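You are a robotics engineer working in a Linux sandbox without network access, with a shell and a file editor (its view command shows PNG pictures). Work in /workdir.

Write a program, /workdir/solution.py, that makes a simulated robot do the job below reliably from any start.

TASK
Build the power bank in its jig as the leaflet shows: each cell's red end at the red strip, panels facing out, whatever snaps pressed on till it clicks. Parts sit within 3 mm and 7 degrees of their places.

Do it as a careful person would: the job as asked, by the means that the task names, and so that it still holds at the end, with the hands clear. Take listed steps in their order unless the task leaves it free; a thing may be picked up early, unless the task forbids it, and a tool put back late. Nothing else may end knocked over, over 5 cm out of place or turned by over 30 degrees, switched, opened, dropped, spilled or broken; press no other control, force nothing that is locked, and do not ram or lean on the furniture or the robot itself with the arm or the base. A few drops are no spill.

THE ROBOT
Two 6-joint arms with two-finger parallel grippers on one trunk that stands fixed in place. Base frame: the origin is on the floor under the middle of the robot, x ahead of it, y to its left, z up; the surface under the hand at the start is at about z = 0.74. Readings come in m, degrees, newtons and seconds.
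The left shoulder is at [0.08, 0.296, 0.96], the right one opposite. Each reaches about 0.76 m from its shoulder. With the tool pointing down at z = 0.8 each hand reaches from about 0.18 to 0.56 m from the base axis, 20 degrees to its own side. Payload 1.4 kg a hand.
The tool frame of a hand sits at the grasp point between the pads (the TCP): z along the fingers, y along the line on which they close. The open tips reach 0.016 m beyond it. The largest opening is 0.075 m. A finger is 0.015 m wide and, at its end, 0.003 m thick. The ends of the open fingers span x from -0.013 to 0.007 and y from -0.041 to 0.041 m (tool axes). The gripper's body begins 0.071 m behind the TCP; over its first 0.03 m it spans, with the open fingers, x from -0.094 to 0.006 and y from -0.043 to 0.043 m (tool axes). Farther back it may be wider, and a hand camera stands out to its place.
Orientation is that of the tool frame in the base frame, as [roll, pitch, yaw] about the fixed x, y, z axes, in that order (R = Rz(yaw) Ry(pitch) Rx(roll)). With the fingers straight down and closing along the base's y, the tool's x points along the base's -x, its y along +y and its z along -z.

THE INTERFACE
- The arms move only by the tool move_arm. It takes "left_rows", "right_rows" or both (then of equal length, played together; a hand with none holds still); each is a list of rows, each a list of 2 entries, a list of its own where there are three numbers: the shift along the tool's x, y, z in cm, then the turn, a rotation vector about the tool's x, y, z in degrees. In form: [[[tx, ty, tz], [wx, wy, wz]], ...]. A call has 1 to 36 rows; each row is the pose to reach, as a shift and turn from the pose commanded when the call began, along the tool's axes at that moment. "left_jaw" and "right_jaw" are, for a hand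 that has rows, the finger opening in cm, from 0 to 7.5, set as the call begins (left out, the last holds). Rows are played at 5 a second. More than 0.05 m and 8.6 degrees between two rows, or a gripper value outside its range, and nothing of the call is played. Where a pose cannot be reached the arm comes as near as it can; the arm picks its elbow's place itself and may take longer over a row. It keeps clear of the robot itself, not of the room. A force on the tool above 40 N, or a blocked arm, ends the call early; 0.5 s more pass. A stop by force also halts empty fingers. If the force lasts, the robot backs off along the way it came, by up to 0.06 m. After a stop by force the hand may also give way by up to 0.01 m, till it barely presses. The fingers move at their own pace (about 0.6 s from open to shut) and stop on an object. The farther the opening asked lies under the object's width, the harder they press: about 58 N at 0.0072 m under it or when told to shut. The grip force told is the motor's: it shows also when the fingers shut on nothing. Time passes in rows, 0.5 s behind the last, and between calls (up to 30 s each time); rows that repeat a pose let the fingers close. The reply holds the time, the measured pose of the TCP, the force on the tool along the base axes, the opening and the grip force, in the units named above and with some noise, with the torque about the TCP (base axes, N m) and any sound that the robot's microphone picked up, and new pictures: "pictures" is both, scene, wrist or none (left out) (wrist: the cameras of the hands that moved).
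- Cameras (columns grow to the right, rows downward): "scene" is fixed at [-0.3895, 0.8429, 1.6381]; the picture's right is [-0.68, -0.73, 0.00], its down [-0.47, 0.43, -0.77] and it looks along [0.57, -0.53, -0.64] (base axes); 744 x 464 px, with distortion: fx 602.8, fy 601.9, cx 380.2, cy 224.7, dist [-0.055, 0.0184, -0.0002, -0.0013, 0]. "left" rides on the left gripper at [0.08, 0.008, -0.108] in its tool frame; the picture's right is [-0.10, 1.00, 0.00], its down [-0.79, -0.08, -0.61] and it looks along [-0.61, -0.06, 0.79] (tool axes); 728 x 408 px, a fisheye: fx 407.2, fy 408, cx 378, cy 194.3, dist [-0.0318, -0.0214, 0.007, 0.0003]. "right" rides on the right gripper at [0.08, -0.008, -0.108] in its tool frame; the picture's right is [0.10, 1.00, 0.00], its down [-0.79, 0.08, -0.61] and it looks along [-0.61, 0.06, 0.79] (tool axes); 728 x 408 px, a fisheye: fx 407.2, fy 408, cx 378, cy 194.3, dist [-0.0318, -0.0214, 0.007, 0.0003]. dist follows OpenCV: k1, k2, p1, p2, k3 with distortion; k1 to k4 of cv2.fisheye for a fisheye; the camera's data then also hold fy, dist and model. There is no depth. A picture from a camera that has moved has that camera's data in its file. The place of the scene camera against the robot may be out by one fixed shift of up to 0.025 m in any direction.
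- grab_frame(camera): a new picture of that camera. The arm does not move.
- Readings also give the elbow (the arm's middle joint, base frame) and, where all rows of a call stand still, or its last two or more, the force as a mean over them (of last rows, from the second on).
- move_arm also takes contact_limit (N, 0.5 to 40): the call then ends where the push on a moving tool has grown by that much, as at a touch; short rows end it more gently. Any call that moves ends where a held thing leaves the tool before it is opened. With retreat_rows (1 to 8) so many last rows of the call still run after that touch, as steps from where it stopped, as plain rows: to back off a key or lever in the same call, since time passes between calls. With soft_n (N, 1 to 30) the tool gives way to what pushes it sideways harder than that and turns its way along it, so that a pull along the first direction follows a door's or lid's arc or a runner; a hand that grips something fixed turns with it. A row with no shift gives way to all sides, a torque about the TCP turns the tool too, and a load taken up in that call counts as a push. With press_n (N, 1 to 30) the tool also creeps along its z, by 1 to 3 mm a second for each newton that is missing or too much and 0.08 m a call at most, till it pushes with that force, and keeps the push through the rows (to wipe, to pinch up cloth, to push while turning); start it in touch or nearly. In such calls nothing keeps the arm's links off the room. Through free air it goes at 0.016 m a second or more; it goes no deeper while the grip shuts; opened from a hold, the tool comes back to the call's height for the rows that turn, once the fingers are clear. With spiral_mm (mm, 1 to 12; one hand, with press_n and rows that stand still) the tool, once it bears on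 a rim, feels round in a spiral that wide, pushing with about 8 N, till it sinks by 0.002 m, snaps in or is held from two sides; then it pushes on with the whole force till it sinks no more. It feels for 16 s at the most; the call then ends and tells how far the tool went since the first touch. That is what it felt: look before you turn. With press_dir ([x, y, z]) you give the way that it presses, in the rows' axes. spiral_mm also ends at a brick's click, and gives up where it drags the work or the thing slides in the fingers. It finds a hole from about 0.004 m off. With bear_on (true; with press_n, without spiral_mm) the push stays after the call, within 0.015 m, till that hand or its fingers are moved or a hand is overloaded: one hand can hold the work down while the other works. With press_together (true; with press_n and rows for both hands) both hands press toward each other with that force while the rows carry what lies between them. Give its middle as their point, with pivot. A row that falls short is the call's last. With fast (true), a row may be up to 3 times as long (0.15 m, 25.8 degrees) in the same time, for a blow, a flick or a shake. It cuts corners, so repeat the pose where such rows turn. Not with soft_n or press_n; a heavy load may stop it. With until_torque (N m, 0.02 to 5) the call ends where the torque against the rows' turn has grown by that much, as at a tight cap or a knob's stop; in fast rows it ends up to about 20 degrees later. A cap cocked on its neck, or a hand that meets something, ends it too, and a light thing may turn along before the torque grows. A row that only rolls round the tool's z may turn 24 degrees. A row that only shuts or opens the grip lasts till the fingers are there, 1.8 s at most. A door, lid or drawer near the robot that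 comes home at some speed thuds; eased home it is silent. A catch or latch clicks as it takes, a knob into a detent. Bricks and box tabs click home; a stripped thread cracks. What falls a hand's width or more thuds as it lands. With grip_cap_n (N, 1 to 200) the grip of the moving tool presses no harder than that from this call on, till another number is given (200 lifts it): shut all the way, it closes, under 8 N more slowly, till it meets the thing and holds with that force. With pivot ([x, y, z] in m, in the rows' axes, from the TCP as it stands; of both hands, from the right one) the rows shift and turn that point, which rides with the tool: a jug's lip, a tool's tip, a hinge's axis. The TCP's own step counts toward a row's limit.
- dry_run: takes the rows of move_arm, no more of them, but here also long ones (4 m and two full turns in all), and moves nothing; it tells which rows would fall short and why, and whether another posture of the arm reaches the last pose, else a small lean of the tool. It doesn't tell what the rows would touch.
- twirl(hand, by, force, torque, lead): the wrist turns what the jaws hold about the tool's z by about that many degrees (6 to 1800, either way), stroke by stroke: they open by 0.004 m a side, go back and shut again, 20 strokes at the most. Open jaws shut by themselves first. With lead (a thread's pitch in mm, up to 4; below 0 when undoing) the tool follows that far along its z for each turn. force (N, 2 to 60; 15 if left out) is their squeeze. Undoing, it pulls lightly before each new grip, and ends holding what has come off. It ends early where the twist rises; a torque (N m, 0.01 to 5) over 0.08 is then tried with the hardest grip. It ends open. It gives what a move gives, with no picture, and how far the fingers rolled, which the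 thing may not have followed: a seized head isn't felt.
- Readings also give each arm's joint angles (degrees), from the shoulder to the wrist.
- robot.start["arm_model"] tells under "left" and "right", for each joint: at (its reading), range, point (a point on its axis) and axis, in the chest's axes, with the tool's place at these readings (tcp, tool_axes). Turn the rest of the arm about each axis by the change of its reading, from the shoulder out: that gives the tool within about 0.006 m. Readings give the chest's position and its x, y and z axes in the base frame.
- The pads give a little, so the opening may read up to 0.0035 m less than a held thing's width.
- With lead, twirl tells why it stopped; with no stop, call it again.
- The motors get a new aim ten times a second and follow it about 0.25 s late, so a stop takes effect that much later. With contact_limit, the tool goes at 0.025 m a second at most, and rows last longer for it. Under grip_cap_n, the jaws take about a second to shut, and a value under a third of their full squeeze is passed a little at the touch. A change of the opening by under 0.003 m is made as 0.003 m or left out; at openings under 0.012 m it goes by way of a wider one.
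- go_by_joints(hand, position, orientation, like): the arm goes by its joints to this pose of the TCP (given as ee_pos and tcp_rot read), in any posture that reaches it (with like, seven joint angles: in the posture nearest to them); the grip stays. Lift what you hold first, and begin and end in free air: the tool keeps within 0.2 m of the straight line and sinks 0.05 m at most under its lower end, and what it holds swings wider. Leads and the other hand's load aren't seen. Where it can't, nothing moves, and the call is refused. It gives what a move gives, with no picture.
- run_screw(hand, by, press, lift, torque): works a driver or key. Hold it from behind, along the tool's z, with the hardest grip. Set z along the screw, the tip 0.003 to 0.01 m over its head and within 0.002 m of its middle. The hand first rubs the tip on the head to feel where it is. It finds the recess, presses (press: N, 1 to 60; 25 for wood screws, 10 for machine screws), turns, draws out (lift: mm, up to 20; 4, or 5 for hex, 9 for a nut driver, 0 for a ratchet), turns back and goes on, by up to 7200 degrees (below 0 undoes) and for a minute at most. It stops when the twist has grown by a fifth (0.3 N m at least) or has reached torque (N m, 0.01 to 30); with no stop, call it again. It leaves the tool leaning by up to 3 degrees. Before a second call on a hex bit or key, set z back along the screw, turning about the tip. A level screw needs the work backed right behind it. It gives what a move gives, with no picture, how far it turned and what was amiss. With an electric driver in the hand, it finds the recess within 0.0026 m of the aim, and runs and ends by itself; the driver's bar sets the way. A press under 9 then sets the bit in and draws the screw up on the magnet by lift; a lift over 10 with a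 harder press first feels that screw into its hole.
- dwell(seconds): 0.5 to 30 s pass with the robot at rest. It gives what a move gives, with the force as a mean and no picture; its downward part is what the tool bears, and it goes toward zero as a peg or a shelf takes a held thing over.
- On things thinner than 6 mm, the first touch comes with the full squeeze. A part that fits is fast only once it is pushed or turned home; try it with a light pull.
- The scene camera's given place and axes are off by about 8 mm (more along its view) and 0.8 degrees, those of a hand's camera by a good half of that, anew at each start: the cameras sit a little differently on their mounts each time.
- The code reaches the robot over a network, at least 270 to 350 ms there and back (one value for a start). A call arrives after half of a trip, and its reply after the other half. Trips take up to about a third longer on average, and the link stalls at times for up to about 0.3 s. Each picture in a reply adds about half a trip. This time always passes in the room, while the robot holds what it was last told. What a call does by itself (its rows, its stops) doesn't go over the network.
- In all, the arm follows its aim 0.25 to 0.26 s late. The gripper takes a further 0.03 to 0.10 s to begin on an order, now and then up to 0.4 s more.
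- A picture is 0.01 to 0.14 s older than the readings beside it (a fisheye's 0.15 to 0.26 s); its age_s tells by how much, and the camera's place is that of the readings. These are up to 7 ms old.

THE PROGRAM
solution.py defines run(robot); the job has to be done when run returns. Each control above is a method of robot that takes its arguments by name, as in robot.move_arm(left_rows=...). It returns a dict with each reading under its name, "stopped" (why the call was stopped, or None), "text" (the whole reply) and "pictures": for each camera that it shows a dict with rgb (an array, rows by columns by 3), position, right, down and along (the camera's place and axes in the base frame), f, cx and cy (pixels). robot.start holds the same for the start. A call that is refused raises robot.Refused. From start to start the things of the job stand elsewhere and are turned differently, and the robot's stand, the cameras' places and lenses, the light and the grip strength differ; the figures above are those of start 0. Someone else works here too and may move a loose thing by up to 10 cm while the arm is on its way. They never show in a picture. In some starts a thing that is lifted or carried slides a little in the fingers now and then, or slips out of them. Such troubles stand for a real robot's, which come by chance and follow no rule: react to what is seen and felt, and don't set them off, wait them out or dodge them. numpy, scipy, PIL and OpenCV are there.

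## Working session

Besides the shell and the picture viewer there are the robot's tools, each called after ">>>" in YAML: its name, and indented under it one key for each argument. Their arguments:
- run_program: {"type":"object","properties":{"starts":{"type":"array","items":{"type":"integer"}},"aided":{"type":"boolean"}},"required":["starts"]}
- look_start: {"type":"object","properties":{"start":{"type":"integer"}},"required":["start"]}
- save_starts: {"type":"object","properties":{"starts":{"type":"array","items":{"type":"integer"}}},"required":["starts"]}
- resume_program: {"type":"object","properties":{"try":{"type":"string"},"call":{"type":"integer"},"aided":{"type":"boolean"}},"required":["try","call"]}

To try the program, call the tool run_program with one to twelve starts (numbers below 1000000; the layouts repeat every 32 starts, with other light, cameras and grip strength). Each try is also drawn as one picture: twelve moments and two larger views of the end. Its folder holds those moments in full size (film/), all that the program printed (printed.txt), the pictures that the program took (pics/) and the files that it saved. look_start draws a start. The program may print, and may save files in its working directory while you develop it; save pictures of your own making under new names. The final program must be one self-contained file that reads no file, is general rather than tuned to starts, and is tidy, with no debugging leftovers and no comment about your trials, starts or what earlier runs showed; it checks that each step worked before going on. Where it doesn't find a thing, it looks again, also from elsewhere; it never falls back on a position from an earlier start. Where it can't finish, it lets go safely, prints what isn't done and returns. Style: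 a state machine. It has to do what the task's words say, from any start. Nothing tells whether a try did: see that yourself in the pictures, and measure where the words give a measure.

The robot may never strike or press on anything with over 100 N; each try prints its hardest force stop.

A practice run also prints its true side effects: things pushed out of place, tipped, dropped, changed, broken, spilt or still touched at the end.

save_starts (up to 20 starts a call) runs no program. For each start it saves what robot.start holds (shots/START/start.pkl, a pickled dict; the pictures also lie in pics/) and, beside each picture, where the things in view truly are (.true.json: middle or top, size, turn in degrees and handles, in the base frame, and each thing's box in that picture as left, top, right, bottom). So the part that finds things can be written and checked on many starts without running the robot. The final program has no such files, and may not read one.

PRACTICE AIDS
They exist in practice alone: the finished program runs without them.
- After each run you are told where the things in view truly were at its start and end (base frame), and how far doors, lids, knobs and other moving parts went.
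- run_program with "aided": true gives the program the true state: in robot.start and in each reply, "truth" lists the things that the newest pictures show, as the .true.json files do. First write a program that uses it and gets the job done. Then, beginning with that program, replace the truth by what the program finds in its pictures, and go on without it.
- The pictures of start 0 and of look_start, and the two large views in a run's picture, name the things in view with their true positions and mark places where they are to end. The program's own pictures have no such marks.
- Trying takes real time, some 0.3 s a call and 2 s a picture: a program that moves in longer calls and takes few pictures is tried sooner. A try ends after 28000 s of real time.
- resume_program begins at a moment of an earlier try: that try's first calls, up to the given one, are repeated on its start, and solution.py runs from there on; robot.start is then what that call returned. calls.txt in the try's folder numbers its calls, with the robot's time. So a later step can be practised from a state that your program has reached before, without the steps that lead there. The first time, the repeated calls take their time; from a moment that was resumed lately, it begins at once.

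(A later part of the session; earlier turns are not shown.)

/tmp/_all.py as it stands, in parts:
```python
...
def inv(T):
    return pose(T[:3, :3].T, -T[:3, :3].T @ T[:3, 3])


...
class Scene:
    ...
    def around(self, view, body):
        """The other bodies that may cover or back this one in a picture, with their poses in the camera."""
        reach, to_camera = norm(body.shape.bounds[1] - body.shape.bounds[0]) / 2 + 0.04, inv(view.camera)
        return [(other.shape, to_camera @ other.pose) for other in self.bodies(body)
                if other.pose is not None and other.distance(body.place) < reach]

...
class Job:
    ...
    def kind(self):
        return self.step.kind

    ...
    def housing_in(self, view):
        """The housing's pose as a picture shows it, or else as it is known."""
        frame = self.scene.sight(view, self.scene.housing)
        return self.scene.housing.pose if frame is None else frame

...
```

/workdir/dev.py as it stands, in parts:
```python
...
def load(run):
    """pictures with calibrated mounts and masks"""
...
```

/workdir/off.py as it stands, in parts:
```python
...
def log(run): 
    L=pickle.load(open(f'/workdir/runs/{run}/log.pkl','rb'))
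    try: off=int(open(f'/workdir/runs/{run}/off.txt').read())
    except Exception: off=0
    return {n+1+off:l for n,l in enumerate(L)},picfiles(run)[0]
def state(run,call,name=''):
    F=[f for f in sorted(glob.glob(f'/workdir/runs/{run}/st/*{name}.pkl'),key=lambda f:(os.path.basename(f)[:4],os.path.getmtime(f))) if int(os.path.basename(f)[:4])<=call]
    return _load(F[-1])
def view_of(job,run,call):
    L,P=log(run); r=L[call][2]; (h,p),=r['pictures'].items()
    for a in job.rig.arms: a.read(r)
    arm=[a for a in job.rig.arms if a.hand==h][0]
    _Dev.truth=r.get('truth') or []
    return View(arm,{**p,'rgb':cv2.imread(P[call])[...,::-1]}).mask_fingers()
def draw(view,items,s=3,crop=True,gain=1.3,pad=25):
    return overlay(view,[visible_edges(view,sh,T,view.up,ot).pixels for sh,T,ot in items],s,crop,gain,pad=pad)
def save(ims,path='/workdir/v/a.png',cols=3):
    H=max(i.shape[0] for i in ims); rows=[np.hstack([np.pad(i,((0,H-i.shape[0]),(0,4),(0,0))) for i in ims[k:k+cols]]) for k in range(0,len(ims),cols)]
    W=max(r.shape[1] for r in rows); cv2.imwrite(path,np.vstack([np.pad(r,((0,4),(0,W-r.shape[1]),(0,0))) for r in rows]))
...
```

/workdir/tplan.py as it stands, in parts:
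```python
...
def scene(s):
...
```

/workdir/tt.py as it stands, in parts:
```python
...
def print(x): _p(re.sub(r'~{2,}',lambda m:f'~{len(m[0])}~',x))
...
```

```bash
cd /workdir && cat src/h_find.py; cat trace.py; python3 tt.py 029_start{9,11} | cut -c1-300 | tail -70
```

```text
# ---------------------------------------------------------------- finding things by their colour

HUES = ["other", "green", "blue", "red", "yellow", "orange", "pale", "black"]
HUE_OF = {GREEN: "green", DARK_GREEN: "green", BLUE: "blue", GLOW: "blue", DIGIT: "blue", RED: "red",
          BORE: "red", YELLOW: "yellow", ORANGE: "orange", WHITE: "pale", GREY: "pale", FLOOR: "pale", METAL: "pale",
          LAMP_RIM: "pale", BLACK: "black", SCREEN: "black"}
WORK_AREA = np.array([(0.13, -0.68), (1.2, 0.76)])


def chroma(rgb):
    logs = np.log(rgb.astype(np.float32) + 4)
    return np.stack([logs[..., 0] - logs[..., 1], logs[..., 1] - logs[..., 2], logs.mean(-1)], -1)


def wood_colour(views):
    """The table's colour as this camera shows it: the white balance for all its pictures."""
    values = np.vstack([chroma(view.rgb[::4, ::4])[view.hidden[::4, ::4] == 0] for view in views])
    return np.median(values[(abs(values[:, 0] - 0.33) < 0.22) & (abs(values[:, 1] - 0.52) < 0.28)], 0)


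def hue_map(view):
    if view.hues is None:
        u, v, light = np.moveaxis(chroma(cv2.GaussianBlur(view.rgb, (0, 0), 0.7)) - view.arm.wood, -1, 0)
        tests = [(u < -0.55) & (v > -0.17), (u < -0.35) & (v < -0.6) & (light > -1.3), u > 0.62, (v > 0.55) & (u < 0.08),
                 (v > 0.35) & (u > 0.22), (u < -0.09) & (v < -0.16) & (light > -0.9), (light < -0.9) & (u < 0.08) & (v < 0.05)]
        view.hues = np.select(tests, range(1, len(HUES))).astype(np.uint8)
    return view.hues


def hues_of(colours):
    hues = np.zeros(len(colours), np.uint8)
    for colour, hue in HUE_OF.items():
        hues[(colours == colour).all(1)] = HUES.index(hue)
    return hues


def hues_at(view, pixels):
    u, v = np.round(pixels[..., 0]).astype(int), np.round(pixels[..., 1]).astype(int)
    return hue_map(view)[v.clip(0, view.height - 1), u.clip(0, view.width - 1)]


def on_level(view, pixels, height):
    camera = view.camera
    rays = view.rays(pixels.astype(float)) @ camera[:3, :3].T
    return camera[:3, 3] + rays * ((height - camera[2, 3]) / np.minimum(rays[:, 2], -0.05))[:, None]


def hull_mask(view, shape, T, margin):
    """The pixels within a margin of the outline of a shape at the pose T in the camera."""
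    mask = np.zeros_like(view.hidden)
    seen = apply(T, shape.points)
    pixels = view.project(seen[seen[:, 2] > 0.02])
    if len(pixels):
        cv2.fillConvexPoly(mask, cv2.convexHull(np.round(pixels).astype(np.int32)), 1)
        mask = cv2.dilate(mask, np.ones((2 * int(margin * view.focal[0] / norm(T[:3, 3]) + 3) + 1,) * 2, np.uint8))
    return mask > 0


def stains(view, hue, taken, height, least, most=1.0):
    """Table points of each patch of that hue that is not taken and whose area lies between the limits."""
    mask = (hue_map(view) == HUES.index(hue)) & (view.hidden == 0) & ~taken
    _, labels, stats, _ = cv2.connectedComponentsWithStats(cv2.dilate(mask.astype(np.uint8), np.ones((5, 5), np.uint8)))
    for label in np.flatnonzero(stats[1:, cv2.CC_STAT_AREA] > 70) + 1:
        points = on_level(view, np.argwhere(mask & (labels == label))[:, ::-1], height)
        middle = np.median(points, 0)
        range_ = norm(middle - view.camera[:3, 3])
        inside = (middle[:2] > WORK_AREA[0]).all() and (middle[:2] < WORK_AREA[1]).all()
        if inside and range_ < 0.7 and least < len(points) * (range_ / view.focal[0]) ** 2 < most:
            yield points


def stencil(shape, rest):
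    """Points on the top of a resting shape with their hues, and points round it."""
    corners = apply(rest, shape.points)
    low, high = corners.min(0), corners.max(0)
    draws = np.random.default_rng(0).uniform(low, high, (300, 3))
    eye, turned = 10 * Z, inv(rest)
    rays = unit(draws * [1, 1, 0] - eye)
    depth, colour, _ = shape.cast(apply(turned, eye), rays @ rest[:3, :3])
    hues = hues_of(colour)
    chosen = np.flatnonzero(np.isfinite(depth) & (hues > 0))[:60]
    tops = eye + rays[chosen] * (depth[chosen, None] + min(3 * MM, (high - low).min() / 2))
    around = unit(np.random.default_rng(1).normal(size=(30, 2)))
    around = around / np.abs(around).max(1, keepdims=True) * (high[:2] + 7 * MM)
    return tops, hues[chosen], np.c_[around, np.zeros(30)]


def best_placing(view, shape, hue, rest, height, points, taken):
    """The place and turn in which a resting shape best covers a patch of colour."""
    tops, hues, around = stencil(shape, rest)
    probes = np.vstack([tops, around])
    rng, to_camera = np.random.default_rng(0), inv(view.camera)
    main = np.linalg.eigh(np.cov(points[:, :2].T))[1][:, 1]
    yaws = np.r_[rng.uniform(0, 2 * np.pi, 600), np.arctan2(main[1], main[0]) + rng.integers(0, 4, 300) * np.pi / 2]
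    anchors = tops[rng.integers(0, len(tops), len(yaws))]
    turned = (anchors[:, 0] + 1j * anchors[:, 1]) * np.exp(1j * yaws)
    trials = np.c_[points[rng.integers(0, len(points), len(yaws)), :2] - np.c_[turned.real, turned.imag], yaws]
    for step in (6, 4, 2.5, 1.5, 1):
        flat = (probes[:, 0] + 1j * probes[:, 1]) * np.exp(1j * trials[:, 2:]) + trials[:, :1] + 1j * trials[:, 1:2]
        pixels = view.project(apply(to_camera, np.stack(np.broadcast_arrays(flat.real, flat.imag, probes[:, 2] + height), -1)))
        found, shown = hues_at(view, pixels), view.shows(pixels)
        u, v = np.round(pixels).astype(int).transpose(2, 0, 1)
        shown &= ~taken[v.clip(0, view.height - 1), u.clip(0, view.width - 1)]
        n = len(tops)
        votes = (np.where(found[:, :n] == hues, 1, -0.5) * shown[:, :n]).mean(1)
        votes -= 0.5 * ((found[:, n:] == HUES.index(hue)) & shown[:, n:]).mean(1)
        best = trials[np.argsort(-votes)[:30]]
        sizes = step * MM * np.array([1, 1, 1 / np.abs(tops[:, :2]).max()])
        trials = np.vstack([best, np.repeat(best, 10, 0) + rng.normal(size=(300, 3)) * sizes])
    return pose(rot(Z * best[0, 2]), (*best[0, :2], height)) @ rest


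def painted(view, shape, T, pixels):
    """The hue that a shape at the pose T in the camera gives each pixel, and its distance there.
    Steep pale faces take on the table's colour, so they count for nothing."""
    depth, colour, normal = shape.cast(inv(T)[:3, 3], view.rays(pixels) @ T[:3, :3])
    hues = hues_of(colour)
    hues[(hues == HUES.index("pale")) & (normal @ (view.up @ T[:3, :3]) < 0.5)] = 0
    return hues, depth


def pixels_over(view, shape, T, margin=0):
    corners = view.project(apply(T, shape.points))
    return np.random.default_rng(0).uniform(corners.min(0) - margin, corners.max(0) + margin, (2000, 2))


def likeness(view, shape, T, others=()):
    """How well the picture's colours agree with a shape at the pose T in the camera, and how much of it shows."""
    pixels = pixels_over(view, shape, T, 6)
    hues, depth = painted(view, shape, T, pixels)
    behind = render(others, view.rays(pixels), Z)[0]
    shown = (hues > 0) & view.shows(pixels) & (behind > depth - MM)
    if shown.sum() < 5:
        return 0.0, 0.0
    found = hues_at(view, pixels)
    beside = found[np.isinf(depth) & np.isinf(behind) & view.shows(pixels)]
    clutter = np.isin(beside, [np.bincount(hues[shown]).argmax(), HUES.index("pale")]).sum() / (len(beside) + 20)
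    return (found[shown] == hues[shown]).mean() * min(1, 1.25 - clutter) ** 2, shown.sum() / (hues > 0).sum()


def hollowness(view, shape, T):
    """Above zero where the picture is darker than round about at the shape's bore, below zero where it is not."""
    pixels = pixels_over(view, shape, T)
    _, colour, normal = shape.cast(inv(T)[:3, 3], view.rays(pixels) @ T[:3, :3])
    bore, red = (colour == BORE).all(1), view.sample(view.rgb, pixels[None])[0, :, 0] + 4.0
    rim = (normal[:, 2] < -0.9) & ~bore
    return np.clip(np.log(np.median(red[rim]) / np.median(red[bore])) - 0.2, -0.2, 0.3) if bore.sum() > 50 else 0.0


def contest(view, shape, T, rival):
    """From 1 to -1: how far the marks on a shape speak for its pose T in the camera rather than the rival pose."""
    pixels = pixels_over(view, shape, T)
    hues = np.array([painted(view, shape, at, pixels)[0] for at in (T, rival)])
    marks = (hues > 0) & (hues != HUES.index("pale")) & (hues[0] != hues[1]) & view.shows(pixels)
    votes = (np.where(hues == hues_at(view, pixels), 1, -1) * marks).sum(1)
    bores = 2 * (hollowness(view, shape, T) - hollowness(view, shape, rival))
    return bores + (votes[0] - votes[1]) / (marks.sum() + 100 * len(pixels) / np.ptp(pixels, axis=0).prod())
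def _report(job,name,nxt,dt):
    c=job.carry; nx=nxt and nxt.__name__
    if name=='overview': _say('overview',_v(job.scene.housing.place*1e3),'trays',len(job.scene.trays),'missing',[k.name for k in job.kinds.values() if job.scene.missing(k)],f'{dt:.0f}s')
    elif name in('plan','inspect') and nx in('inspect','take'):
        G=job.part.kind.grasps.poses[c.index]
        _say(name.upper() if name=='plan' else name,job.part.kind.name.replace(' ','_'),c.arm.hand,f'c{c.cost:.1f}','final' if c.final else 'DETOUR',f'r{round(np.arcsin(c.pick[2,1])/DEG)} p{round(np.arcsin(-c.pick[2,0])/DEG)}','at',_v(G[:3,3]*1e3,0),'open',_v(c.opening*1e3),_true(job.part) if name=='inspect' else f"t={_Dev.last['t']:.0f}",f'{dt:.0f}s')
    elif (name,nx) in (('check','choose'),('release','choose'),('tap','choose')): _say('END',name,job.kind.name.replace(' ','_'),'done' if job.step.done else 'open',f"t={_Dev.last['t']:.0f}")
    elif (name,nx) not in (('take','bring'),('take','put_down'),('put_down','plan'),('bring','insert'),('insert','release'),('release','check'),('choose','plan'),('choose','tap'),('choose','finish'),('finish','report'),('report',None)):
        _say('** %s -> %s'%(name,nx),'setbacks',job.step.setbacks,_true(job.part) if job.part else '')
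_wrap(Rig,'settle',lambda s,r,arm,T,*a,**k:_say('  settle',_v(r*1e3),'bias',_v(arm.bias*1e3)))
_wrap(Rig,'grip',lambda s,r,arm,jaw:_say('  grip',_v(jaw*1e3),'->',_v(arm.opening*1e3),'F',_Dev.last[arm.hand+'_gripper_force']))
_wrap(Rig,'press',lambda s,r,arm,point,n:_say('  press',s.snaps>n,arm.hand,f'p{round(np.arcsin(-arm.pose[2,0])/DEG)}'))
_wrap(Job,'touch_down',lambda j,r,o,*a:_say('  hop',_v(o[:2]*1e3),'->',_v(r*_U[:4]),'ends',_v(j.landing()[1]*1e3),'F',_Dev.last[j.arm.hand+'_contact_force']))
_wrap(Job,'slide',lambda j,r,o,p=(0,0):_say('  rub',_v(o[:2]*1e3),_v(p),'->',_v(r[0]*_U[:4]),'ends',_v(r[1]*1e3),'F',_Dev.last[j.arm.hand+'_contact_force']))
_wrap(Job,'rub_in',lambda j,r:_say('  rubbed',r))
_ex=Scene.examine
def _examine(s,view,part,mm=1.0):
    T=part.pose; r=_ex(s,view,part,mm); j=_Dev.job; by=_sys._getframe(1).f_code.co_name
    if by=='in_seat' or by=='reexamine' and r[0]>.45: _say('  '+by,_v(r,2),'d',_v(to_twist(inv(T)@part.pose)*_U),_true(part) if by=='in_seat' else '')
    return r
Scene.examine=_examine
_fs=fit_shape
def fit_shape(picture,shape,prior,cov,*a,**k):
    f=_fs(picture,shape,prior,cov,*a,**k); j=_Dev.job
    if j and j.carry and _sys._getframe(1).f_code.co_name in('gauge','sight'):
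        _say('    fit','housing' if shape is j.scene.housing.shape else 'part' if j.part and shape is j.part.shape else 'tray',f'{f.score:.2f} n{f.count} d',_v(to_twist(inv(prior)@f.T)*_U))
    return f
_wrap(Job,'measure',lambda j,r,view:_say('  measure',r,_v(to_twist(inv(j.frame@j.goal)@j.arm.held)*_U),_true(j.part)))
_g=Job.gauge
def _gauge(j,view):
    g=view.arm.grasp; _g(j,view); _say('   gauge d',_v(to_twist(g@inv(view.arm.grasp))*_U),_true(j.part) if _sys._getframe(1).f_code.co_name=='take' else '')
Job.gauge=_gauge
_hi=Halted.__init__
def _halted(s,*a): _hi(s,*a); _say('** HALTED',str(a[0])[:150])
Halted.__init__=_halted
_ch=Job.choose
def choose(j):
    r=_ch(j)
    return j.finish if _STOP and j.steps.index(j.step)>=_STOP else r
Job.choose=choose
for _n in 'overview choose plan draw_near search inspect take put_down put_aside bring insert release tap check recover give_up finish report'.split(): _state(_n)
def _setup(job): pass
== 029_start9
[24] overview 519.9 39.7 740.0 trays 2 missing [] 42s
[26]red_str l c3.9 r30 p-6: 0.5,-4.6,10.2/9.6 ~6~1.1,-1.7,5.3/4.4 IN ~2~see0.70[-0.2 -0.1 0.6] done t=143
[61]black_s l c1.7 r20 p0: 0.3,5.1,10.0/11.6 ~5~-2.1,-1.1,6.0/6.7 IN ~2~see0.66[-0.1 -0.5 -0.6] done t=206
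[90]cell l c0.8 r0 p7: 0.6,0.7,9.2 ~0.2,0.2,7.6/7.6 IN ~2~open t=249
[113]cell l c0.8 r0 p7: 0.7,-1.1,16.1 ~6~-0.2,-0.3,6.6/6.6 IN ~2~open t=299
[138]cell l c1.0 r0 p7: 1.0,0.4,9.0 ~0.6,-1.5,5.3/5.3 IN open t=331
[156]cell l c1.0 r-1 p14: -0.3,-0.1,8.1 ~0.3,-0.9,5.9/5.9 IN open t=369
[177]cell l c1.2 r-6 p19: -0.0,-0.5,16.1 ~6~-1.3,-0.7,7.6/7.6 IN ~2~open t=424
[206]cell l c4.4 D r0 p9: [224]cell l c1.4 r0 p20: 0.6,1.9,15.2 ~-1.4,-2.5,7.0/7.0 IN ~2~open t=510
s SNAP cell s SNAP cell s SNAP cell s SNAP cell s SNAP cell s SNAP cell [298]circuit r c0.8 r0 p-14: 1.2,1.7,2.7/2.8 ~2.4,-0.2,-0.9/-1.0 IN see0.59[-0.7 -0.6 0.8] done t=645
[321]display r c0.9 r0 p23: -0.2,0.4,0.1/0.2 s SNAP done t=688
[341]lamp_pa l c1.0 r-10 p21: -0.2,-0.7,8.8/9.0 ~2~-0.3,-2.5,0.3/-0.7 IN see0.81[-0.1 -1.8 1.9] done t=748
[371]port_pa r c0.6 r0 p14: -0.3,0.4,6.7/7.0 ~1.2,-0.4,0.8/0.6 IN see0.51[1.3 -0.3 -0.0] done t=793
[393]bar r c1.6 r0 p28: -1.0,5.1,4.0/4.3 ~19~-0.9,0.6,0.6/0.7 IN open t=871
[431]bar r c3.3 r0 p35: -1.5,5.1,3.7/3.1 ~10~0.9,-1.7,2.5/2.3 IN open t=933
s SNAP bar [478] !! stopped in row 10 (right hand): the arm was blocked (hand on something outside); the commanded pose is now the measured one
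[478] ** HALTED stopped in row 10 (right hand): the arm was blocked (hand on something outside); the commanded pose is now the measured one
nosnap(r,p31) [479] ** tap -> check setbacks 1.0 true 522 59 770 y-92 t0 
see0.00[0.0 0.0 0.0] see0.47[3.0 -8.3 -9.4] open t=989
[493] !! heard: pop
[494] !! stopped in row 9 (left hand): the arm was blocked (hand on something outside); the commanded pose is now the measured one
[494] ** HALTED stopped in row 9 (left hand): the arm was blocked (hand on something outside); the commanded pose is now the measured one
nosnap(l,p15) [495] ** tap -> check setbacks 2.0 true 518 61 776 y-91 t10 
see0.03[0.0 0.0 0.0] see0.05[0.0 0.0 0.0] [501] ** check -> plan setbacks 3.0 true 519 61 770 y-91 t0 
[501] ** plan -> draw_near setbacks 3.0 true 519 61 770 y-91 t0 
[503] ** draw_near -> search setbacks 4.0
[568] ** search -> plan setbacks 4.0
[568] ** plan -> search setbacks 5.0
[635] ** search -> plan setbacks 5.0
[635] ** plan -> search setbacks 6.0
[701] ** search -> plan setbacks 6.0
[701] ** plan -> give_up setbacks 7.0
[701] ** give_up -> finish setbacks 7.0
== 029_start11
[24] overview 469.7 90.0 740.0 trays 2 missing [] 41s
[26]red_str l c1.5 r-15 p0: 1.3,-4.3,9.4/9.1 ~11~-3.2,1.6,4.8/4.9 IN ~2~see0.74[0.1 -0.5 0.0] done t=149
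[66]black_s l c0.8 r-5 p0: 0.9,3.7,7.0/7.6 ~13~0.3,-1.5,2.0/3.4 IN see0.66[0.2 -0.7 0.1] done t=233
[103]cell l c0.8 r0 p-1: 0.5,1.4,9.8 ~-0.9,-0.3,6.8/6.8 IN ~2~open t=286
[130] ** inspect -> search setbacks 1.0
[132] ** search -> plan setbacks 1.0
[134]cell l c0.7 r0 p-1: -1.2,0.2,10.5 ~-1.8,-1.8,6.8/6.8 IN ~2~open t=347
[159]cell l c0.8 r0 p6: -0.0,-0.2,9.8 ~-0.4,-1.1,6.5/6.5 IN ~2~open t=388
[182]cell l c1.3 r-10 p-4: [189] !! stopped in row 8 (left hand): the held thing left the tool; the commanded pose is now the measured one
[189] ** HALTED stopped in row 8 (left hand): the held thing left the tool; the commanded pose is now the measured one
[190] ** recover -> search setbacks 2.0
[194] ** search -> plan setbacks 2.0
[196]cell l c1.2 r-10 p-4: 0.5,0.5,9.6 ~0.2,-0.8,6.0/6.0 IN open t=460
[219]cell l c0.8 r-1 p6: -0.3,0.8,8.9 ~-1.2,-1.0,5.0/5.0 IN open t=501
[244]cell r c2.1 r-6 p27: [252] !! stopped in row 9 (right hand): the held thing left the tool; the commanded pose is now the measured one
[252] ** HALTED stopped in row 9 (right hand): the held thing left the tool; the commanded pose is now the measured one
[253] ** recover -> search setbacks 2.0
[258] ** search -> plan setbacks 2.0
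[261]cell r c1.6 r-5 p20: 0.1,-0.9,7.1 ~0.0,-2.0,5.2/5.2 IN open t=598
s SNAP cell s SNAP cell s SNAP cell s SNAP cell s SNAP cell s SNAP cell [327]circuit r c0.6 r0 p14: 1.6,0.9,3.9/4.0 ~6~1.3,2.6,0.2/-0.0 IN see0.53[0.0 0.9 -0.1] done t=742
[354]display r c0.8 r0 p15: -0.2,-0.8,0.2/0.4 s SNAP done t=794
[375]lamp_pa l c0.8 r-5 p21: -0.5,-0.1,1.6/1.1 ~-1.9,-0.0,1.3/0.9 IN see0.78[-1.7 -1.7 2.1] done t=850
[401]port_pa r c0.6 r0 p14: 1.0,-1.6,5.1 ~1.6,-2.9,0.5/0.4 IN see0.39[2.1 -3.5 3.4] see0.36[0.0 0.0 0.0] [427] ** check -> plan setbacks 1.0 true 471 -14 762 y-90 t6 
[433] ** inspect -> plan setbacks 2.0 true 471 -14 762 y-90 t6 
[433] ** plan -> draw_near setbacks 2.0 true 471 -14 762 y-90 t6 
[436] ** draw_near -> plan setbacks 2.5 true 471 -14 762 y-90 t6 
[439]port_pa r c0.6 r0 p14: -0.9,-0.4,17.8/18.3 ~20~0.1,2.3,15.4/15.6 OUT | -0.2,1.4,15.3/15.9 ~20~-0.1,3.5,14.7/15.3 OUT | -0.1,-0.9,14.9/15.0 ~20~-0.3,4.0,14.7/15.3 OUT [524] ** insert -> put_aside setbacks 5.5 true 489 -11 770 y-90 t9 
[524] ** put_aside -> bring setbacks 5.5 true 489 -11 770 y-90 t9 
0.4,0.1,14.7/14.9 ~20~0.7,4.3,15.8/16.0 OUT [551] ** insert -> give_up setbacks 6.5 true 488 -11 770 y-90 t10 
[556] ** give_up -> finish setbacks 6.5 true 342 0 752 y-70 t0 
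```

```bash
cd /workdir && grep -n "in_seat" runs/029_start*/trace.txt | awk '{print}' | cut -c1-170 | sed 's/runs\///' | head -80; ls runs/029_start11/st | sed -n 1,400p | grep -n check
```

```text
029_start11/trace.txt:39:[62]   in_seat 0.74 0.49 d 0.1 -0.5 0.0 -1.3 0.2 0.0 true 508 109 758 y90 t0 (est 506.3 107.8 757.6)
029_start11/trace.txt:77:[100]   in_seat 0.66 0.54 d 0.2 -0.7 0.1 -2.1 0.7 -0.0 true 436 109 758 y90 t0 (est 434.2 109.3 758.7)
029_start11/trace.txt:323:[350]   in_seat 0.53 0.72 d 0.0 0.9 -0.1 0.0 -1.2 0.1 true 472 11 758 y-90 t0 (est 471.8 9.7 758.0)
029_start11/trace.txt:379:[398]   in_seat 0.78 0.73 d -1.7 -1.7 2.1 -0.2 4.3 -0.4 true 472 194 761 y-90 t0 (est 469.9 196.8 763.9)
029_start11/trace.txt:407:[425]   in_seat 0.39 0.60 d 2.1 -3.5 3.4 -1.5 -0.8 -0.3 true 471 -14 762 y-90 t6 (est 467.5 -15.8 765.3)
029_start11/trace.txt:411:[427]   in_seat 0.36 0.59 d 0.0 0.0 0.0 0.0 0.0 0.0 true 471 -14 762 y-90 t6 (est 470.0 -12.2 761.7)
029_start14/trace.txt:33:[58]   in_seat 0.60 0.55 d -0.3 0.2 0.5 1.9 -0.9 -0.1 true 456 59 758 y90 t0 (est 452.0 59.6 758.0)
029_start14/trace.txt:63:[86]   in_seat 0.32 0.54 d 0.0 0.0 0.0 0.0 0.0 0.0 true 386 57 758 y-90 t0 (est 383.1 58.3 758.4)
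029_start14/trace.txt:66:[88]   in_seat 0.57 0.41 d 0.7 0.2 -0.1 3.6 0.1 0.1 true 386 57 758 y-90 t0 (est 384.4 56.4 758.0)
029_start14/trace.txt:307:[305]   in_seat 0.42 0.76 d -0.0 0.8 -0.2 -0.1 -0.1 -0.3 true 422 -40 758 y-90 t0 (est 421.0 -40.2 758.1)
029_start14/trace.txt:372:[378]   in_seat 0.80 0.74 d 0.5 -2.4 2.3 -0.6 -6.5 0.2 true 421 143 761 y-90 t0 (est 418.0 142.2 764.2)
029_start14/trace.txt:376:[380]   in_seat 0.76 0.76 d -0.5 -1.7 1.7 0.1 -2.0 0.2 true 421 143 761 y-90 t0 (est 418.2 142.3 763.3)
029_start14/trace.txt:403:[405]   in_seat 0.49 0.67 d 2.1 -1.4 3.1 -1.1 0.9 -0.3 true 421 -64 762 y-90 t6 (est 418.7 -64.3 763.7)
029_start15/trace.txt:34:[60]   in_seat 0.71 0.49 d 0.2 0.0 0.2 -0.2 0.8 -0.3 true 506 59 758 y-90 t0 (est 505.2 58.0 757.3)
029_start15/trace.txt:66:[89]   in_seat 0.64 0.53 d 0.2 -0.5 0.3 -1.7 0.4 -0.0 true 436 59 758 y-90 t0 (est 434.1 58.0 758.6)
029_start15/trace.txt:285:[310]   in_seat 0.44 0.77 d -0.3 1.1 0.5 0.5 -2.3 0.5 true 472 -39 758 y-89 t0 (est 472.2 -39.8 758.2)
029_start15/trace.txt:352:[379]   in_seat 0.81 0.74 d 0.3 -1.6 1.3 -0.1 -2.5 0.2 true 471 144 761 y-90 t0 (est 467.4 144.0 763.9)
029_start15/trace.txt:377:[403]   in_seat 0.53 0.69 d 0.4 -1.5 2.6 -3.1 0.1 0.3 true 471 -62 761 y-90 t0 (est 471.1 -61.6 763.5)
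029_start16/trace.txt:33:[53]   in_seat 0.71 0.49 d -0.0 -0.1 0.7 -0.7 0.7 -0.3 true 456 10 758 y90 t0 (est 453.3 9.1 758.2)
029_start16/trace.txt:66:[81]   in_seat 0.00 0.00 d 0.0 0.0 0.0 0.0 0.0 0.0 true 386 7 758 y-90 t0 (est 383.8 7.0 758.3)
029_start16/trace.txt:70:[83]   in_seat 0.71 0.43 d -0.8 0.2 0.3 -2.1 -0.5 0.4 true 386 7 758 y-90 t0 (est 385.7 6.3 758.3)
029_start16/trace.txt:288:[284]   in_seat 0.45 0.76 d 0.1 -0.5 0.2 -0.1 -2.1 -0.5 true 420 -91 758 y-90 t0 (est 420.3 -91.7 759.3)
029_start16/trace.txt:353:[350]   in_seat 0.82 0.76 d -0.4 -0.7 1.3 -0.2 1.3 -0.0 true 422 92 761 y-90 t0 (est 418.7 93.8 762.7)
029_start16/trace.txt:380:[376]   in_seat 0.45 0.63 d 0.1 -1.6 2.4 -1.8 -0.2 0.1 true 421 -114 761 y-90 t0 (est 419.0 -113.5 764.2)
029_start18/trace.txt:26:[46]   in_seat 0.72 0.52 d 0.2 -0.2 0.9 -1.5 1.0 -0.0 true 456 8 758 y-90 t0 (est 453.5 7.0 758.6)
029_start18/trace.txt:52:[71]   in_seat 0.63 0.50 d -1.3 -0.2 3.2 -2.2 0.5 0.0 true 387 7 758 y-90 t0 (est 384.7 10.0 761.4)
029_start18/trace.txt:314:[316]   in_seat 0.40 0.76 d 0.1 -0.7 -0.2 -0.4 -0.3 -0.2 true 420 -90 758 y-91 t0 (est 418.8 -90.3 758.9)
029_start18/trace.txt:388:[391]   in_seat 0.80 0.72 d -0.3 -1.2 0.8 -0.2 1.2 -0.1 true 422 93 761 y-90 t0 (est 419.0 94.4 761.6)
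029_start18/trace.txt:416:[413]   in_seat 0.40 0.65 d 2.0 -1.8 2.8 -2.2 -0.7 -0.2 true 422 -113 762 y-90 t6 (est 417.5 -113.8 764.6)
029_start19/trace.txt:33:[56]   in_seat 0.63 0.46 d 0.0 0.3 0.0 1.0 -0.3 -0.3 true 456 9 758 y-90 t0 (est 452.2 8.3 757.9)
029_start19/trace.txt:64:[85]   in_seat 0.25 0.50 d 0.0 0.0 0.0 0.0 0.0 0.0 true 386 9 758 y-90 t0 (est 383.9 9.4 758.1)
029_start19/trace.txt:67:[87]   in_seat 0.66 0.46 d -0.3 -0.3 0.4 1.2 -0.3 -0.0 true 386 9 758 y-90 t0 (est 384.9 8.7 758.2)
029_start19/trace.txt:310:[314]   in_seat 0.40 0.76 d -0.0 -0.8 -0.4 -0.4 -1.1 -0.5 true 421 -90 758 y-90 t0 (est 419.1 -90.4 758.5)
029_start19/trace.txt:364:[359]   in_seat 0.74 0.75 d -0.6 -2.0 2.4 -0.7 0.3 -0.3 true 421 95 761 y-90 t0 (est 417.3 94.7 763.5)
029_start19/trace.txt:392:[383]   in_seat 0.44 0.65 d 0.3 -1.7 1.9 -1.4 0.0 0.1 true 421 -113 761 y-90 t0 (est 417.6 -112.8 763.7)
029_start25/trace.txt:38:[57]   in_seat 0.66 0.51 d -0.1 0.1 -0.1 0.6 -0.0 -0.2 true 458 10 758 y90 t0 (est 455.1 8.4 757.6)
029_start25/trace.txt:69:[85]   in_seat 0.52 0.49 d 0.0 0.3 -1.9 6.1 -2.4 0.6 true 387 10 758 y90 t0 (est 384.1 8.7 756.2)
029_start25/trace.txt:72:[87]   in_seat 0.61 0.40 d -0.3 -0.1 -0.1 1.3 0.3 0.3 true 387 10 758 y90 t0 (est 385.3 8.1 757.8)
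029_start25/trace.txt:316:[305]   in_seat 0.48 0.76 d 0.0 -0.8 -0.5 -0.8 -0.6 0.2 true 420 -90 758 y-90 t0 (est 419.2 -91.5 758.1)
029_start25/trace.txt:379:[364]   in_seat 0.79 0.74 d -0.1 0.4 -1.0 0.3 -0.0 -0.4 true 421 93 761 y-90 t0 (est 421.6 91.6 760.5)
029_start25/trace.txt:406:[388]   in_seat 0.51 0.62 d 1.4 -0.5 -0.5 0.0 0.1 -0.7 true 421 -113 762 y-90 t6 (est 418.8 -114.6 761.3)
029_start30/trace.txt:32:[51]   in_seat 0.65 0.53 d 0.0 0.6 0.7 1.8 0.2 0.0 true 455 106 758 y-90 t0 (est 453.4 107.6 758.6)
029_start30/trace.txt:63:[81]   in_seat 0.47 0.52 d 0.0 -0.7 0.8 -2.0 -0.5 0.2 true 386 107 758 y-90 t0 (est 384.7 108.4 759.1)
029_start30/trace.txt:289:[304]   in_seat 0.48 0.76 d 0.0 0.7 -0.6 0.2 -1.3 -0.1 true 424 10 758 y-90 t0 (est 422.7 9.7 757.0)
029_start30/trace.txt:362:[380]   in_seat 0.79 0.75 d -1.1 -1.5 2.1 -0.5 1.4 -0.3 true 421 194 761 y-90 t0 (est 420.3 195.6 763.8)
029_start30/trace.txt:389:[403]   in_seat 0.52 0.68 d 1.3 0.3 -0.2 -0.8 3.2 -0.4 true 421 -13 762 y-90 t6 (est 420.9 -13.2 760.5)
029_start31/trace.txt:30:[52]   in_seat 0.52 0.57 d -1.2 0.2 5.7 -1.5 2.0 -0.3 true 557 59 758 y90 t0 (est 556.0 55.0 763.8)
029_start31/trace.txt:34:[54]   in_seat 0.61 0.69 d 0.1 0.2 0.7 -2.7 0.0 -0.1 true 557 59 758 y90 t0 (est 552.8 57.0 758.0)
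029_start31/trace.txt:66:[81]   in_seat 0.68 0.55 d 1.1 -0.5 1.1 -3.7 1.3 -0.1 true 486 58 758 y-90 t0 (est 483.3 56.3 759.2)
029_start31/trace.txt:346:[370]   in_seat 0.44 0.72 d 0.1 -0.7 0.1 -0.1 -0.4 -0.1 true 520 -40 758 y-90 t0 (est 519.2 -39.9 758.1)
029_start31/trace.txt:426:[476]   in_seat 0.79 0.71 d 0.3 -2.5 2.5 -0.6 -6.0 -0.3 true 521 143 761 y-91 t0 (est 517.7 141.7 764.0)
029_start31/trace.txt:430:[478]   in_seat 0.78 0.75 d -0.7 -1.7 2.2 0.0 -0.7 -0.6 true 521 143 761 y-91 t0 (est 518.7 143.6 763.7)
029_start31/trace.txt:457:[501]   in_seat 0.45 0.64 d 0.4 -1.5 1.2 -0.6 0.5 -0.3 true 521 -63 761 y-90 t0 (est 518.3 -61.9 762.8)
029_start4/trace.txt:40:[61]   in_seat 0.62 0.55 d 0.1 -0.3 0.7 0.8 0.8 -0.2 true 456 59 758 y-90 t0 (est 452.8 58.0 758.4)
029_start4/trace.txt:68:[87]   in_seat 0.59 0.56 d 0.6 -0.6 -0.1 -1.5 0.7 -0.2 true 386 57 758 y90 t0 (est 383.5 56.9 758.1)
029_start4/trace.txt:336:[346]   in_seat 0.46 0.76 d -0.0 0.8 0.2 0.1 -0.3 -0.2 true 423 -39 758 y-90 t0 (est 421.9 -41.1 758.9)
029_start4/trace.txt:393:[403]   in_seat 0.82 0.75 d -0.7 -1.7 1.5 -0.2 -1.1 -0.2 true 421 145 761 y-90 t0 (est 418.5 144.0 763.1)
029_start4/trace.txt:422:[429]   in_seat 0.46 0.62 d 0.3 -1.7 2.0 -1.5 -0.4 0.5 true 421 -63 761 y-89 t0 (est 417.4 -63.1 763.9)
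029_start8/trace.txt:31:[53]   in_seat 0.56 0.55 d 0.7 0.2 3.2 1.3 -1.3 -0.1 true 458 109 758 y90 t0 (est 456.7 107.3 762.1)
029_start8/trace.txt:68:[86]   in_seat 0.62 0.50 d 0.1 0.5 0.1 2.3 -0.7 -0.1 true 386 110 758 y90 t0 (est 384.2 109.7 758.6)
029_start8/trace.txt:315:[318]   in_seat 0.46 0.77 d -0.0 1.0 0.5 0.4 -1.7 -0.2 true 422 11 758 y-90 t0 (est 420.8 10.4 758.5)
029_start8/trace.txt:378:[376]   in_seat 0.78 0.72 d -1.2 -2.0 2.3 -0.7 1.3 -0.6 true 422 194 761 y-91 t0 (est 418.6 195.2 764.1)
029_start8/trace.txt:410:[406]   in_seat 0.48 0.66 d 0.2 -2.3 3.3 -1.6 0.6 0.6 true 422 -12 761 y-89 t0 (est 418.9 -12.4 764.7)
029_start9/trace.txt:33:[58]   in_seat 0.70 0.55 d -0.2 -0.1 0.6 0.0 -0.5 0.1 true 556 57 758 y90 t0 (est 556.0 54.5 759.0)
029_start9/trace.txt:65:[88]   in_seat 0.66 0.56 d -0.1 -0.5 -0.6 -0.7 -0.6 0.1 true 487 57 758 y-90 t0 (est 485.2 57.1 757.7)
029_start9/trace.txt:302:[319]   in_seat 0.59 0.83 d -0.7 -0.6 0.8 0.5 0.6 0.2 true 521 -40 758 y-90 t0 (est 520.0 -40.4 759.0)
029_start9/trace.txt:355:[368]   in_seat 0.81 0.70 d -0.1 -1.8 1.9 -0.4 -3.3 0.1 true 521 143 761 y-90 t0 (est 518.1 142.2 763.7)
029_start9/trace.txt:383:[391]   in_seat 0.51 0.62 d 1.3 -0.3 -0.0 -0.9 1.8 -0.6 true 521 -64 762 y-90 t6 (est 521.3 -66.1 761.5)
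029_start9/trace.txt:473:[483]   in_seat 0.00 0.74 d 0.0 0.0 0.0 0.0 0.0 0.0 true 522 59 770 y-92 t0 (est 536.5 57.4 769.6)
029_start9/trace.txt:476:[486]   in_seat 0.47 0.83 d 3.0 -8.3 -9.4 4.1 -0.9 -2.2 true 522 59 770 y-92 t0 (est 527.8 54.8 760.4)
029_start9/trace.txt:486:[499]   in_seat 0.03 0.79 d 0.0 0.0 0.0 0.0 0.0 0.0 true 519 61 770 y-91 t0 (est 537.6 57.0 770.0)
029_start9/trace.txt:489:[501]   in_seat 0.05 0.82 d 0.0 0.0 0.0 0.0 0.0 0.0 true 519 61 770 y-91 t0 (est 536.6 56.7 770.7)
9:0060_check.pkl
17:0098_check.pkl
92:0348_check.pkl
107:0396_check.pkl
115:0423_check.pkl
```

```bash
cd /workdir && ls runs/029_start11 runs/029_start11/film | head -60; cat tail.py | head -120
```

```text
runs/029_start11:
calls.txt
film
film.png
log.pkl
pics
printed.txt
solution.py
st
trace.txt

runs/029_start11/film:
00_0s.png
01_39s.png
02_109s.png
03_138s.png
04_200s.png
05_286s.png
06_394s.png
07_547s.png
08_759s.png
09_890s.png
10_1056s.png
11_1213s.png


# ================= development shim
import pickle as _pk, time as _time, os as _os, io as _io, sys as _sys
np.set_printoptions(precision=3, suppress=True, linewidth=170)
_U=np.r_[[1e3]*3,[1/DEG]*3]
_KNOWN=('ee_pos','tcp_rot','contact_force','ft_torque','width','gripper_force','joint angles','elbow','mean force','chest','joints allow','stops so far')
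_TN={'lid':'power bank lid','bar':'yellow cell bar','cell':'green cell','red strip':'red contact strip','black strip':'black contact strip','port panel':'orange port panel','circuit board':'green circuit board','lamp panel':'white lamp panel','display':'charge display','button':'red lamp button'}
class _Dev:
    n=0; log=None; lines=[]; truth=[]; job=None; last=None
def _say(*a):
    _Dev.lines.append(f'[{_Dev.n}] '+' '.join(map(str,a)))
    with open('trace.txt','a') as f: f.write(_Dev.lines[-1]+'\n')
def _v(x,d=1): return ' '.join(f'{v:.{d}f}' for v in np.ravel(x))
class _Robot:
    def __init__(s,robot): s._r=robot; s.start=robot.start; s.Refused=robot.Refused; _Dev.log=[]
    def __getattr__(s,name):
        def f(**k):
            r=getattr(s._r,name)(**k); _Dev.n+=1; _Dev.last=r; r['wall']=_time.time()
            _Dev.log.append((name,k,{**r,'pictures':{c:{a:b for a,b in p.items() if a!='rgb'} for c,p in (r.get('pictures') or {}).items()}}))
            if r.get('truth'): _Dev.truth=r['truth']
            x=[l for l in r['text'].split('\n') if not l.startswith('t:') and not any(w in l.split(':')[0] for w in _KNOWN) and 'picture' not in l and l.strip()]
            if x: _say('   !!',' / '.join(x)[:300])
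            return r
        return f
class _P(_pk.Pickler):
    def persistent_id(s,o):
        if isinstance(o,_Robot): return ('robot',)
        if isinstance(o,Kind): return ('kind',o.name)
        if isinstance(o,type) and globals().get(o.__name__) is o and o.__module__==Job.__module__: return ('cls',o.__name__)
        if isinstance(o,View) and not any(o is g[0] for g in getattr(_Dev.job,'glances',[])): return ('none',)
    def reducer_override(s,o):
        if type(o).__module__==Job.__module__ and not isinstance(o,type) and not callable(o): return (_os.path.basename.__call__ and __import__('copyreg').__newobj__ and __import__('copyreg')._reconstructor,(type(o),object,None),o.__dict__)
        return NotImplemented
class _UP(_pk.Unpickler):
    def persistent_load(s,p):
        return s.robot if p[0]=='robot' else s.kinds[p[1]] if p[0]=='kind' else globals()[p[1]] if p[0]=='cls' else None
def _dump(job,state):
    _os.makedirs('st',exist_ok=True)
    with open(f'st/{_Dev.n:04d}_{state}.pkl','wb') as f: _P(f).dump(job)
def _load(path,robot=None):
    u=_UP(open(path,'rb')); u.robot=robot; u.kinds=kinds_in_order(); return u.load()
def _true(part):
    c=[t for t in _Dev.truth if t['name']==_TN[part.kind.name]]
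    if not c: return ''
    t=min(c,key=lambda t:norm(part.place-t['centre']))
    return f"true {_v(np.array(t['centre'])*1e3,0)} y{t['yaw']:.0f} t{t['tilt']} (est {_v(part.place*1e3)})"
def _wrap(cls,name,after):
    old=getattr(cls,name,None)
    if old is None: return
    def new(self,*a,**k):
        r=old(self,*a,**k); after(self,r,*a,**k); return r
    new.__name__=name; setattr(cls,name,new)
def _state(name):
    old=getattr(Job,name)
    def new(self):
        _dump(self,name); t=_time.process_time(); r=old(self); _report(self,name,r,_time.process_time()-t); return r
    new.__name__=name; setattr(Job,name,new)
#TRACE
def run(robot):
    rb=_Robot(robot)
    try:
        if _RESUME:
            job=_load(_RESUME,rb); _Dev.n=int(_os.path.basename(_RESUME)[:4]); state=getattr(job,_os.path.basename(_RESUME)[5:-4])
        else:
            job=Job(rb); state=job.overview
        _Dev.job=job; _setup(job); job.run(state)
    finally:
        _pk.dump(_Dev.log,open('log.pkl','wb'))
```

```bash
cd /workdir && cat > tpan.py <<'E'
from off import *
ims=[]
for run,call in [('029_start11',425),('029_start11',427),('029_start15',403),('029_start15',379),('029_start18',316),('029_start19',314)]:
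    job=state(run,call,'check'); view=view_of(job,run,call); part=job.part
    part.shape=part.kind.shape
    seat=job.housing_in(view)@part.seat; T=inv(view.camera)@seat
    ims.append(draw(view,[(part.shape,T,job.scene.around(view,part))],s=3,pad=30))
save(ims,cols=3)
E
python3 tpan.py; python3 - <<'E'
import pickle,glob
for d in sorted(glob.glob('/workdir/runs/029_start*')):
    L=pickle.load(open(d+'/log.pkl','rb'))
    last={}
    for n,k,r in L:
        for t in r.get('truth') or []:
            if 'panel' in t['name'] or 'strip' in t['name'] or 'board' in t['name']: last[t['name']]=t
    print(d[-7:],[(k[:8],t['tilt']) for k,t in last.items()])
print(last)
E
```

```text
start11 [('black co', 0), ('red cont', 0), ('white la', 0), ('orange p', 0), ('green ci', 0)]
start14 [('black co', 0), ('red cont', 0), ('white la', 0), ('orange p', 0), ('green ci', 0)]
start15 [('black co', 0), ('red cont', 1), ('white la', 0), ('orange p', 0), ('green ci', 0)]
start16 [('black co', 0), ('red cont', 0), ('white la', 0), ('orange p', 0), ('green ci', 0)]
start18 [('black co', 0), ('red cont', 0), ('white la', 0), ('orange p', 0), ('green ci', 0), ('kit boar', 0), ('cell boa', 0)]
start19 [('black co', 0), ('red cont', 0), ('white la', 0), ('orange p', 0), ('green ci', 0)]
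start25 [('black co', 0), ('red cont', 0), ('white la', 0), ('orange p', 0), ('green ci', 0)]
start30 [('black co', 0), ('red cont', 0), ('white la', 0), ('orange p', 0), ('green ci', 0)]
start31 [('black co', 0), ('red cont', 0), ('white la', 0), ('orange p', 0), ('green ci', 0)]
_start4 [('black co', 0), ('red cont', 0), ('white la', 0), ('orange p', 0), ('green ci', 0), ('kit boar', 0), ('cell boa', 0)]
_start8 [('black co', 0), ('red cont', 0), ('white la', 0), ('orange p', 6), ('green ci', 0), ('cell boa', 0), ('kit boar', 0)]
_start9 [('black co', 0), ('red cont', 0), ('white la', 0), ('orange p', 0), ('green ci', 0), ('kit boar', 0)]
{'black contact strip': {'name': 'black contact strip', 'centre': [0.487, 0.059, 0.758], 'size': [0.14, 0.004, 0.018], 'yaw': -90.0, 'tilt': 0, 'foot_top_z': [0.749, 0.767]}, 'red contact strip': {'name': 'red contact strip', 'centre': [0.556, 0.058, 0.758], 'size': [0.14, 0.004, 0.018], 'yaw': 90.0, 'tilt': 0, 'foot_top_z': [0.749, 0.767]}, 'white lamp panel': {'name': 'white lamp panel', 'centre': [0.522, 0.143, 0.761], 'size': [0.004, 0.06, 0.025], 'yaw': -90.0, 'tilt': 0, 'foot_top_z': [0.749, 0.774]}, 'orange port panel': {'name': 'orange port panel', 'centre': [0.521, -0.063, 0.761], 'size': [0.004, 0.06, 0.025], 'yaw': -90.0, 'tilt': 0, 'foot_top_z': [0.749, 0.774]}, 'green circuit board': {'name': 'green circuit board', 'centre': [0.52, -0.039, 0.758], 'size': [0.034, 0.048, 0.01], 'yaw': -90.0, 'tilt': 0, 'foot_top_z': [0.753, 0.763]}, 'kit board': {'name': 'kit board', 'centre': [0.506, -0.246, 0.748], 'size': [0.28, 0.19, 0.016], 'yaw': -96.0, 'tilt': 0, 'foot_top_z': [0.74, 0.756]}}
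```

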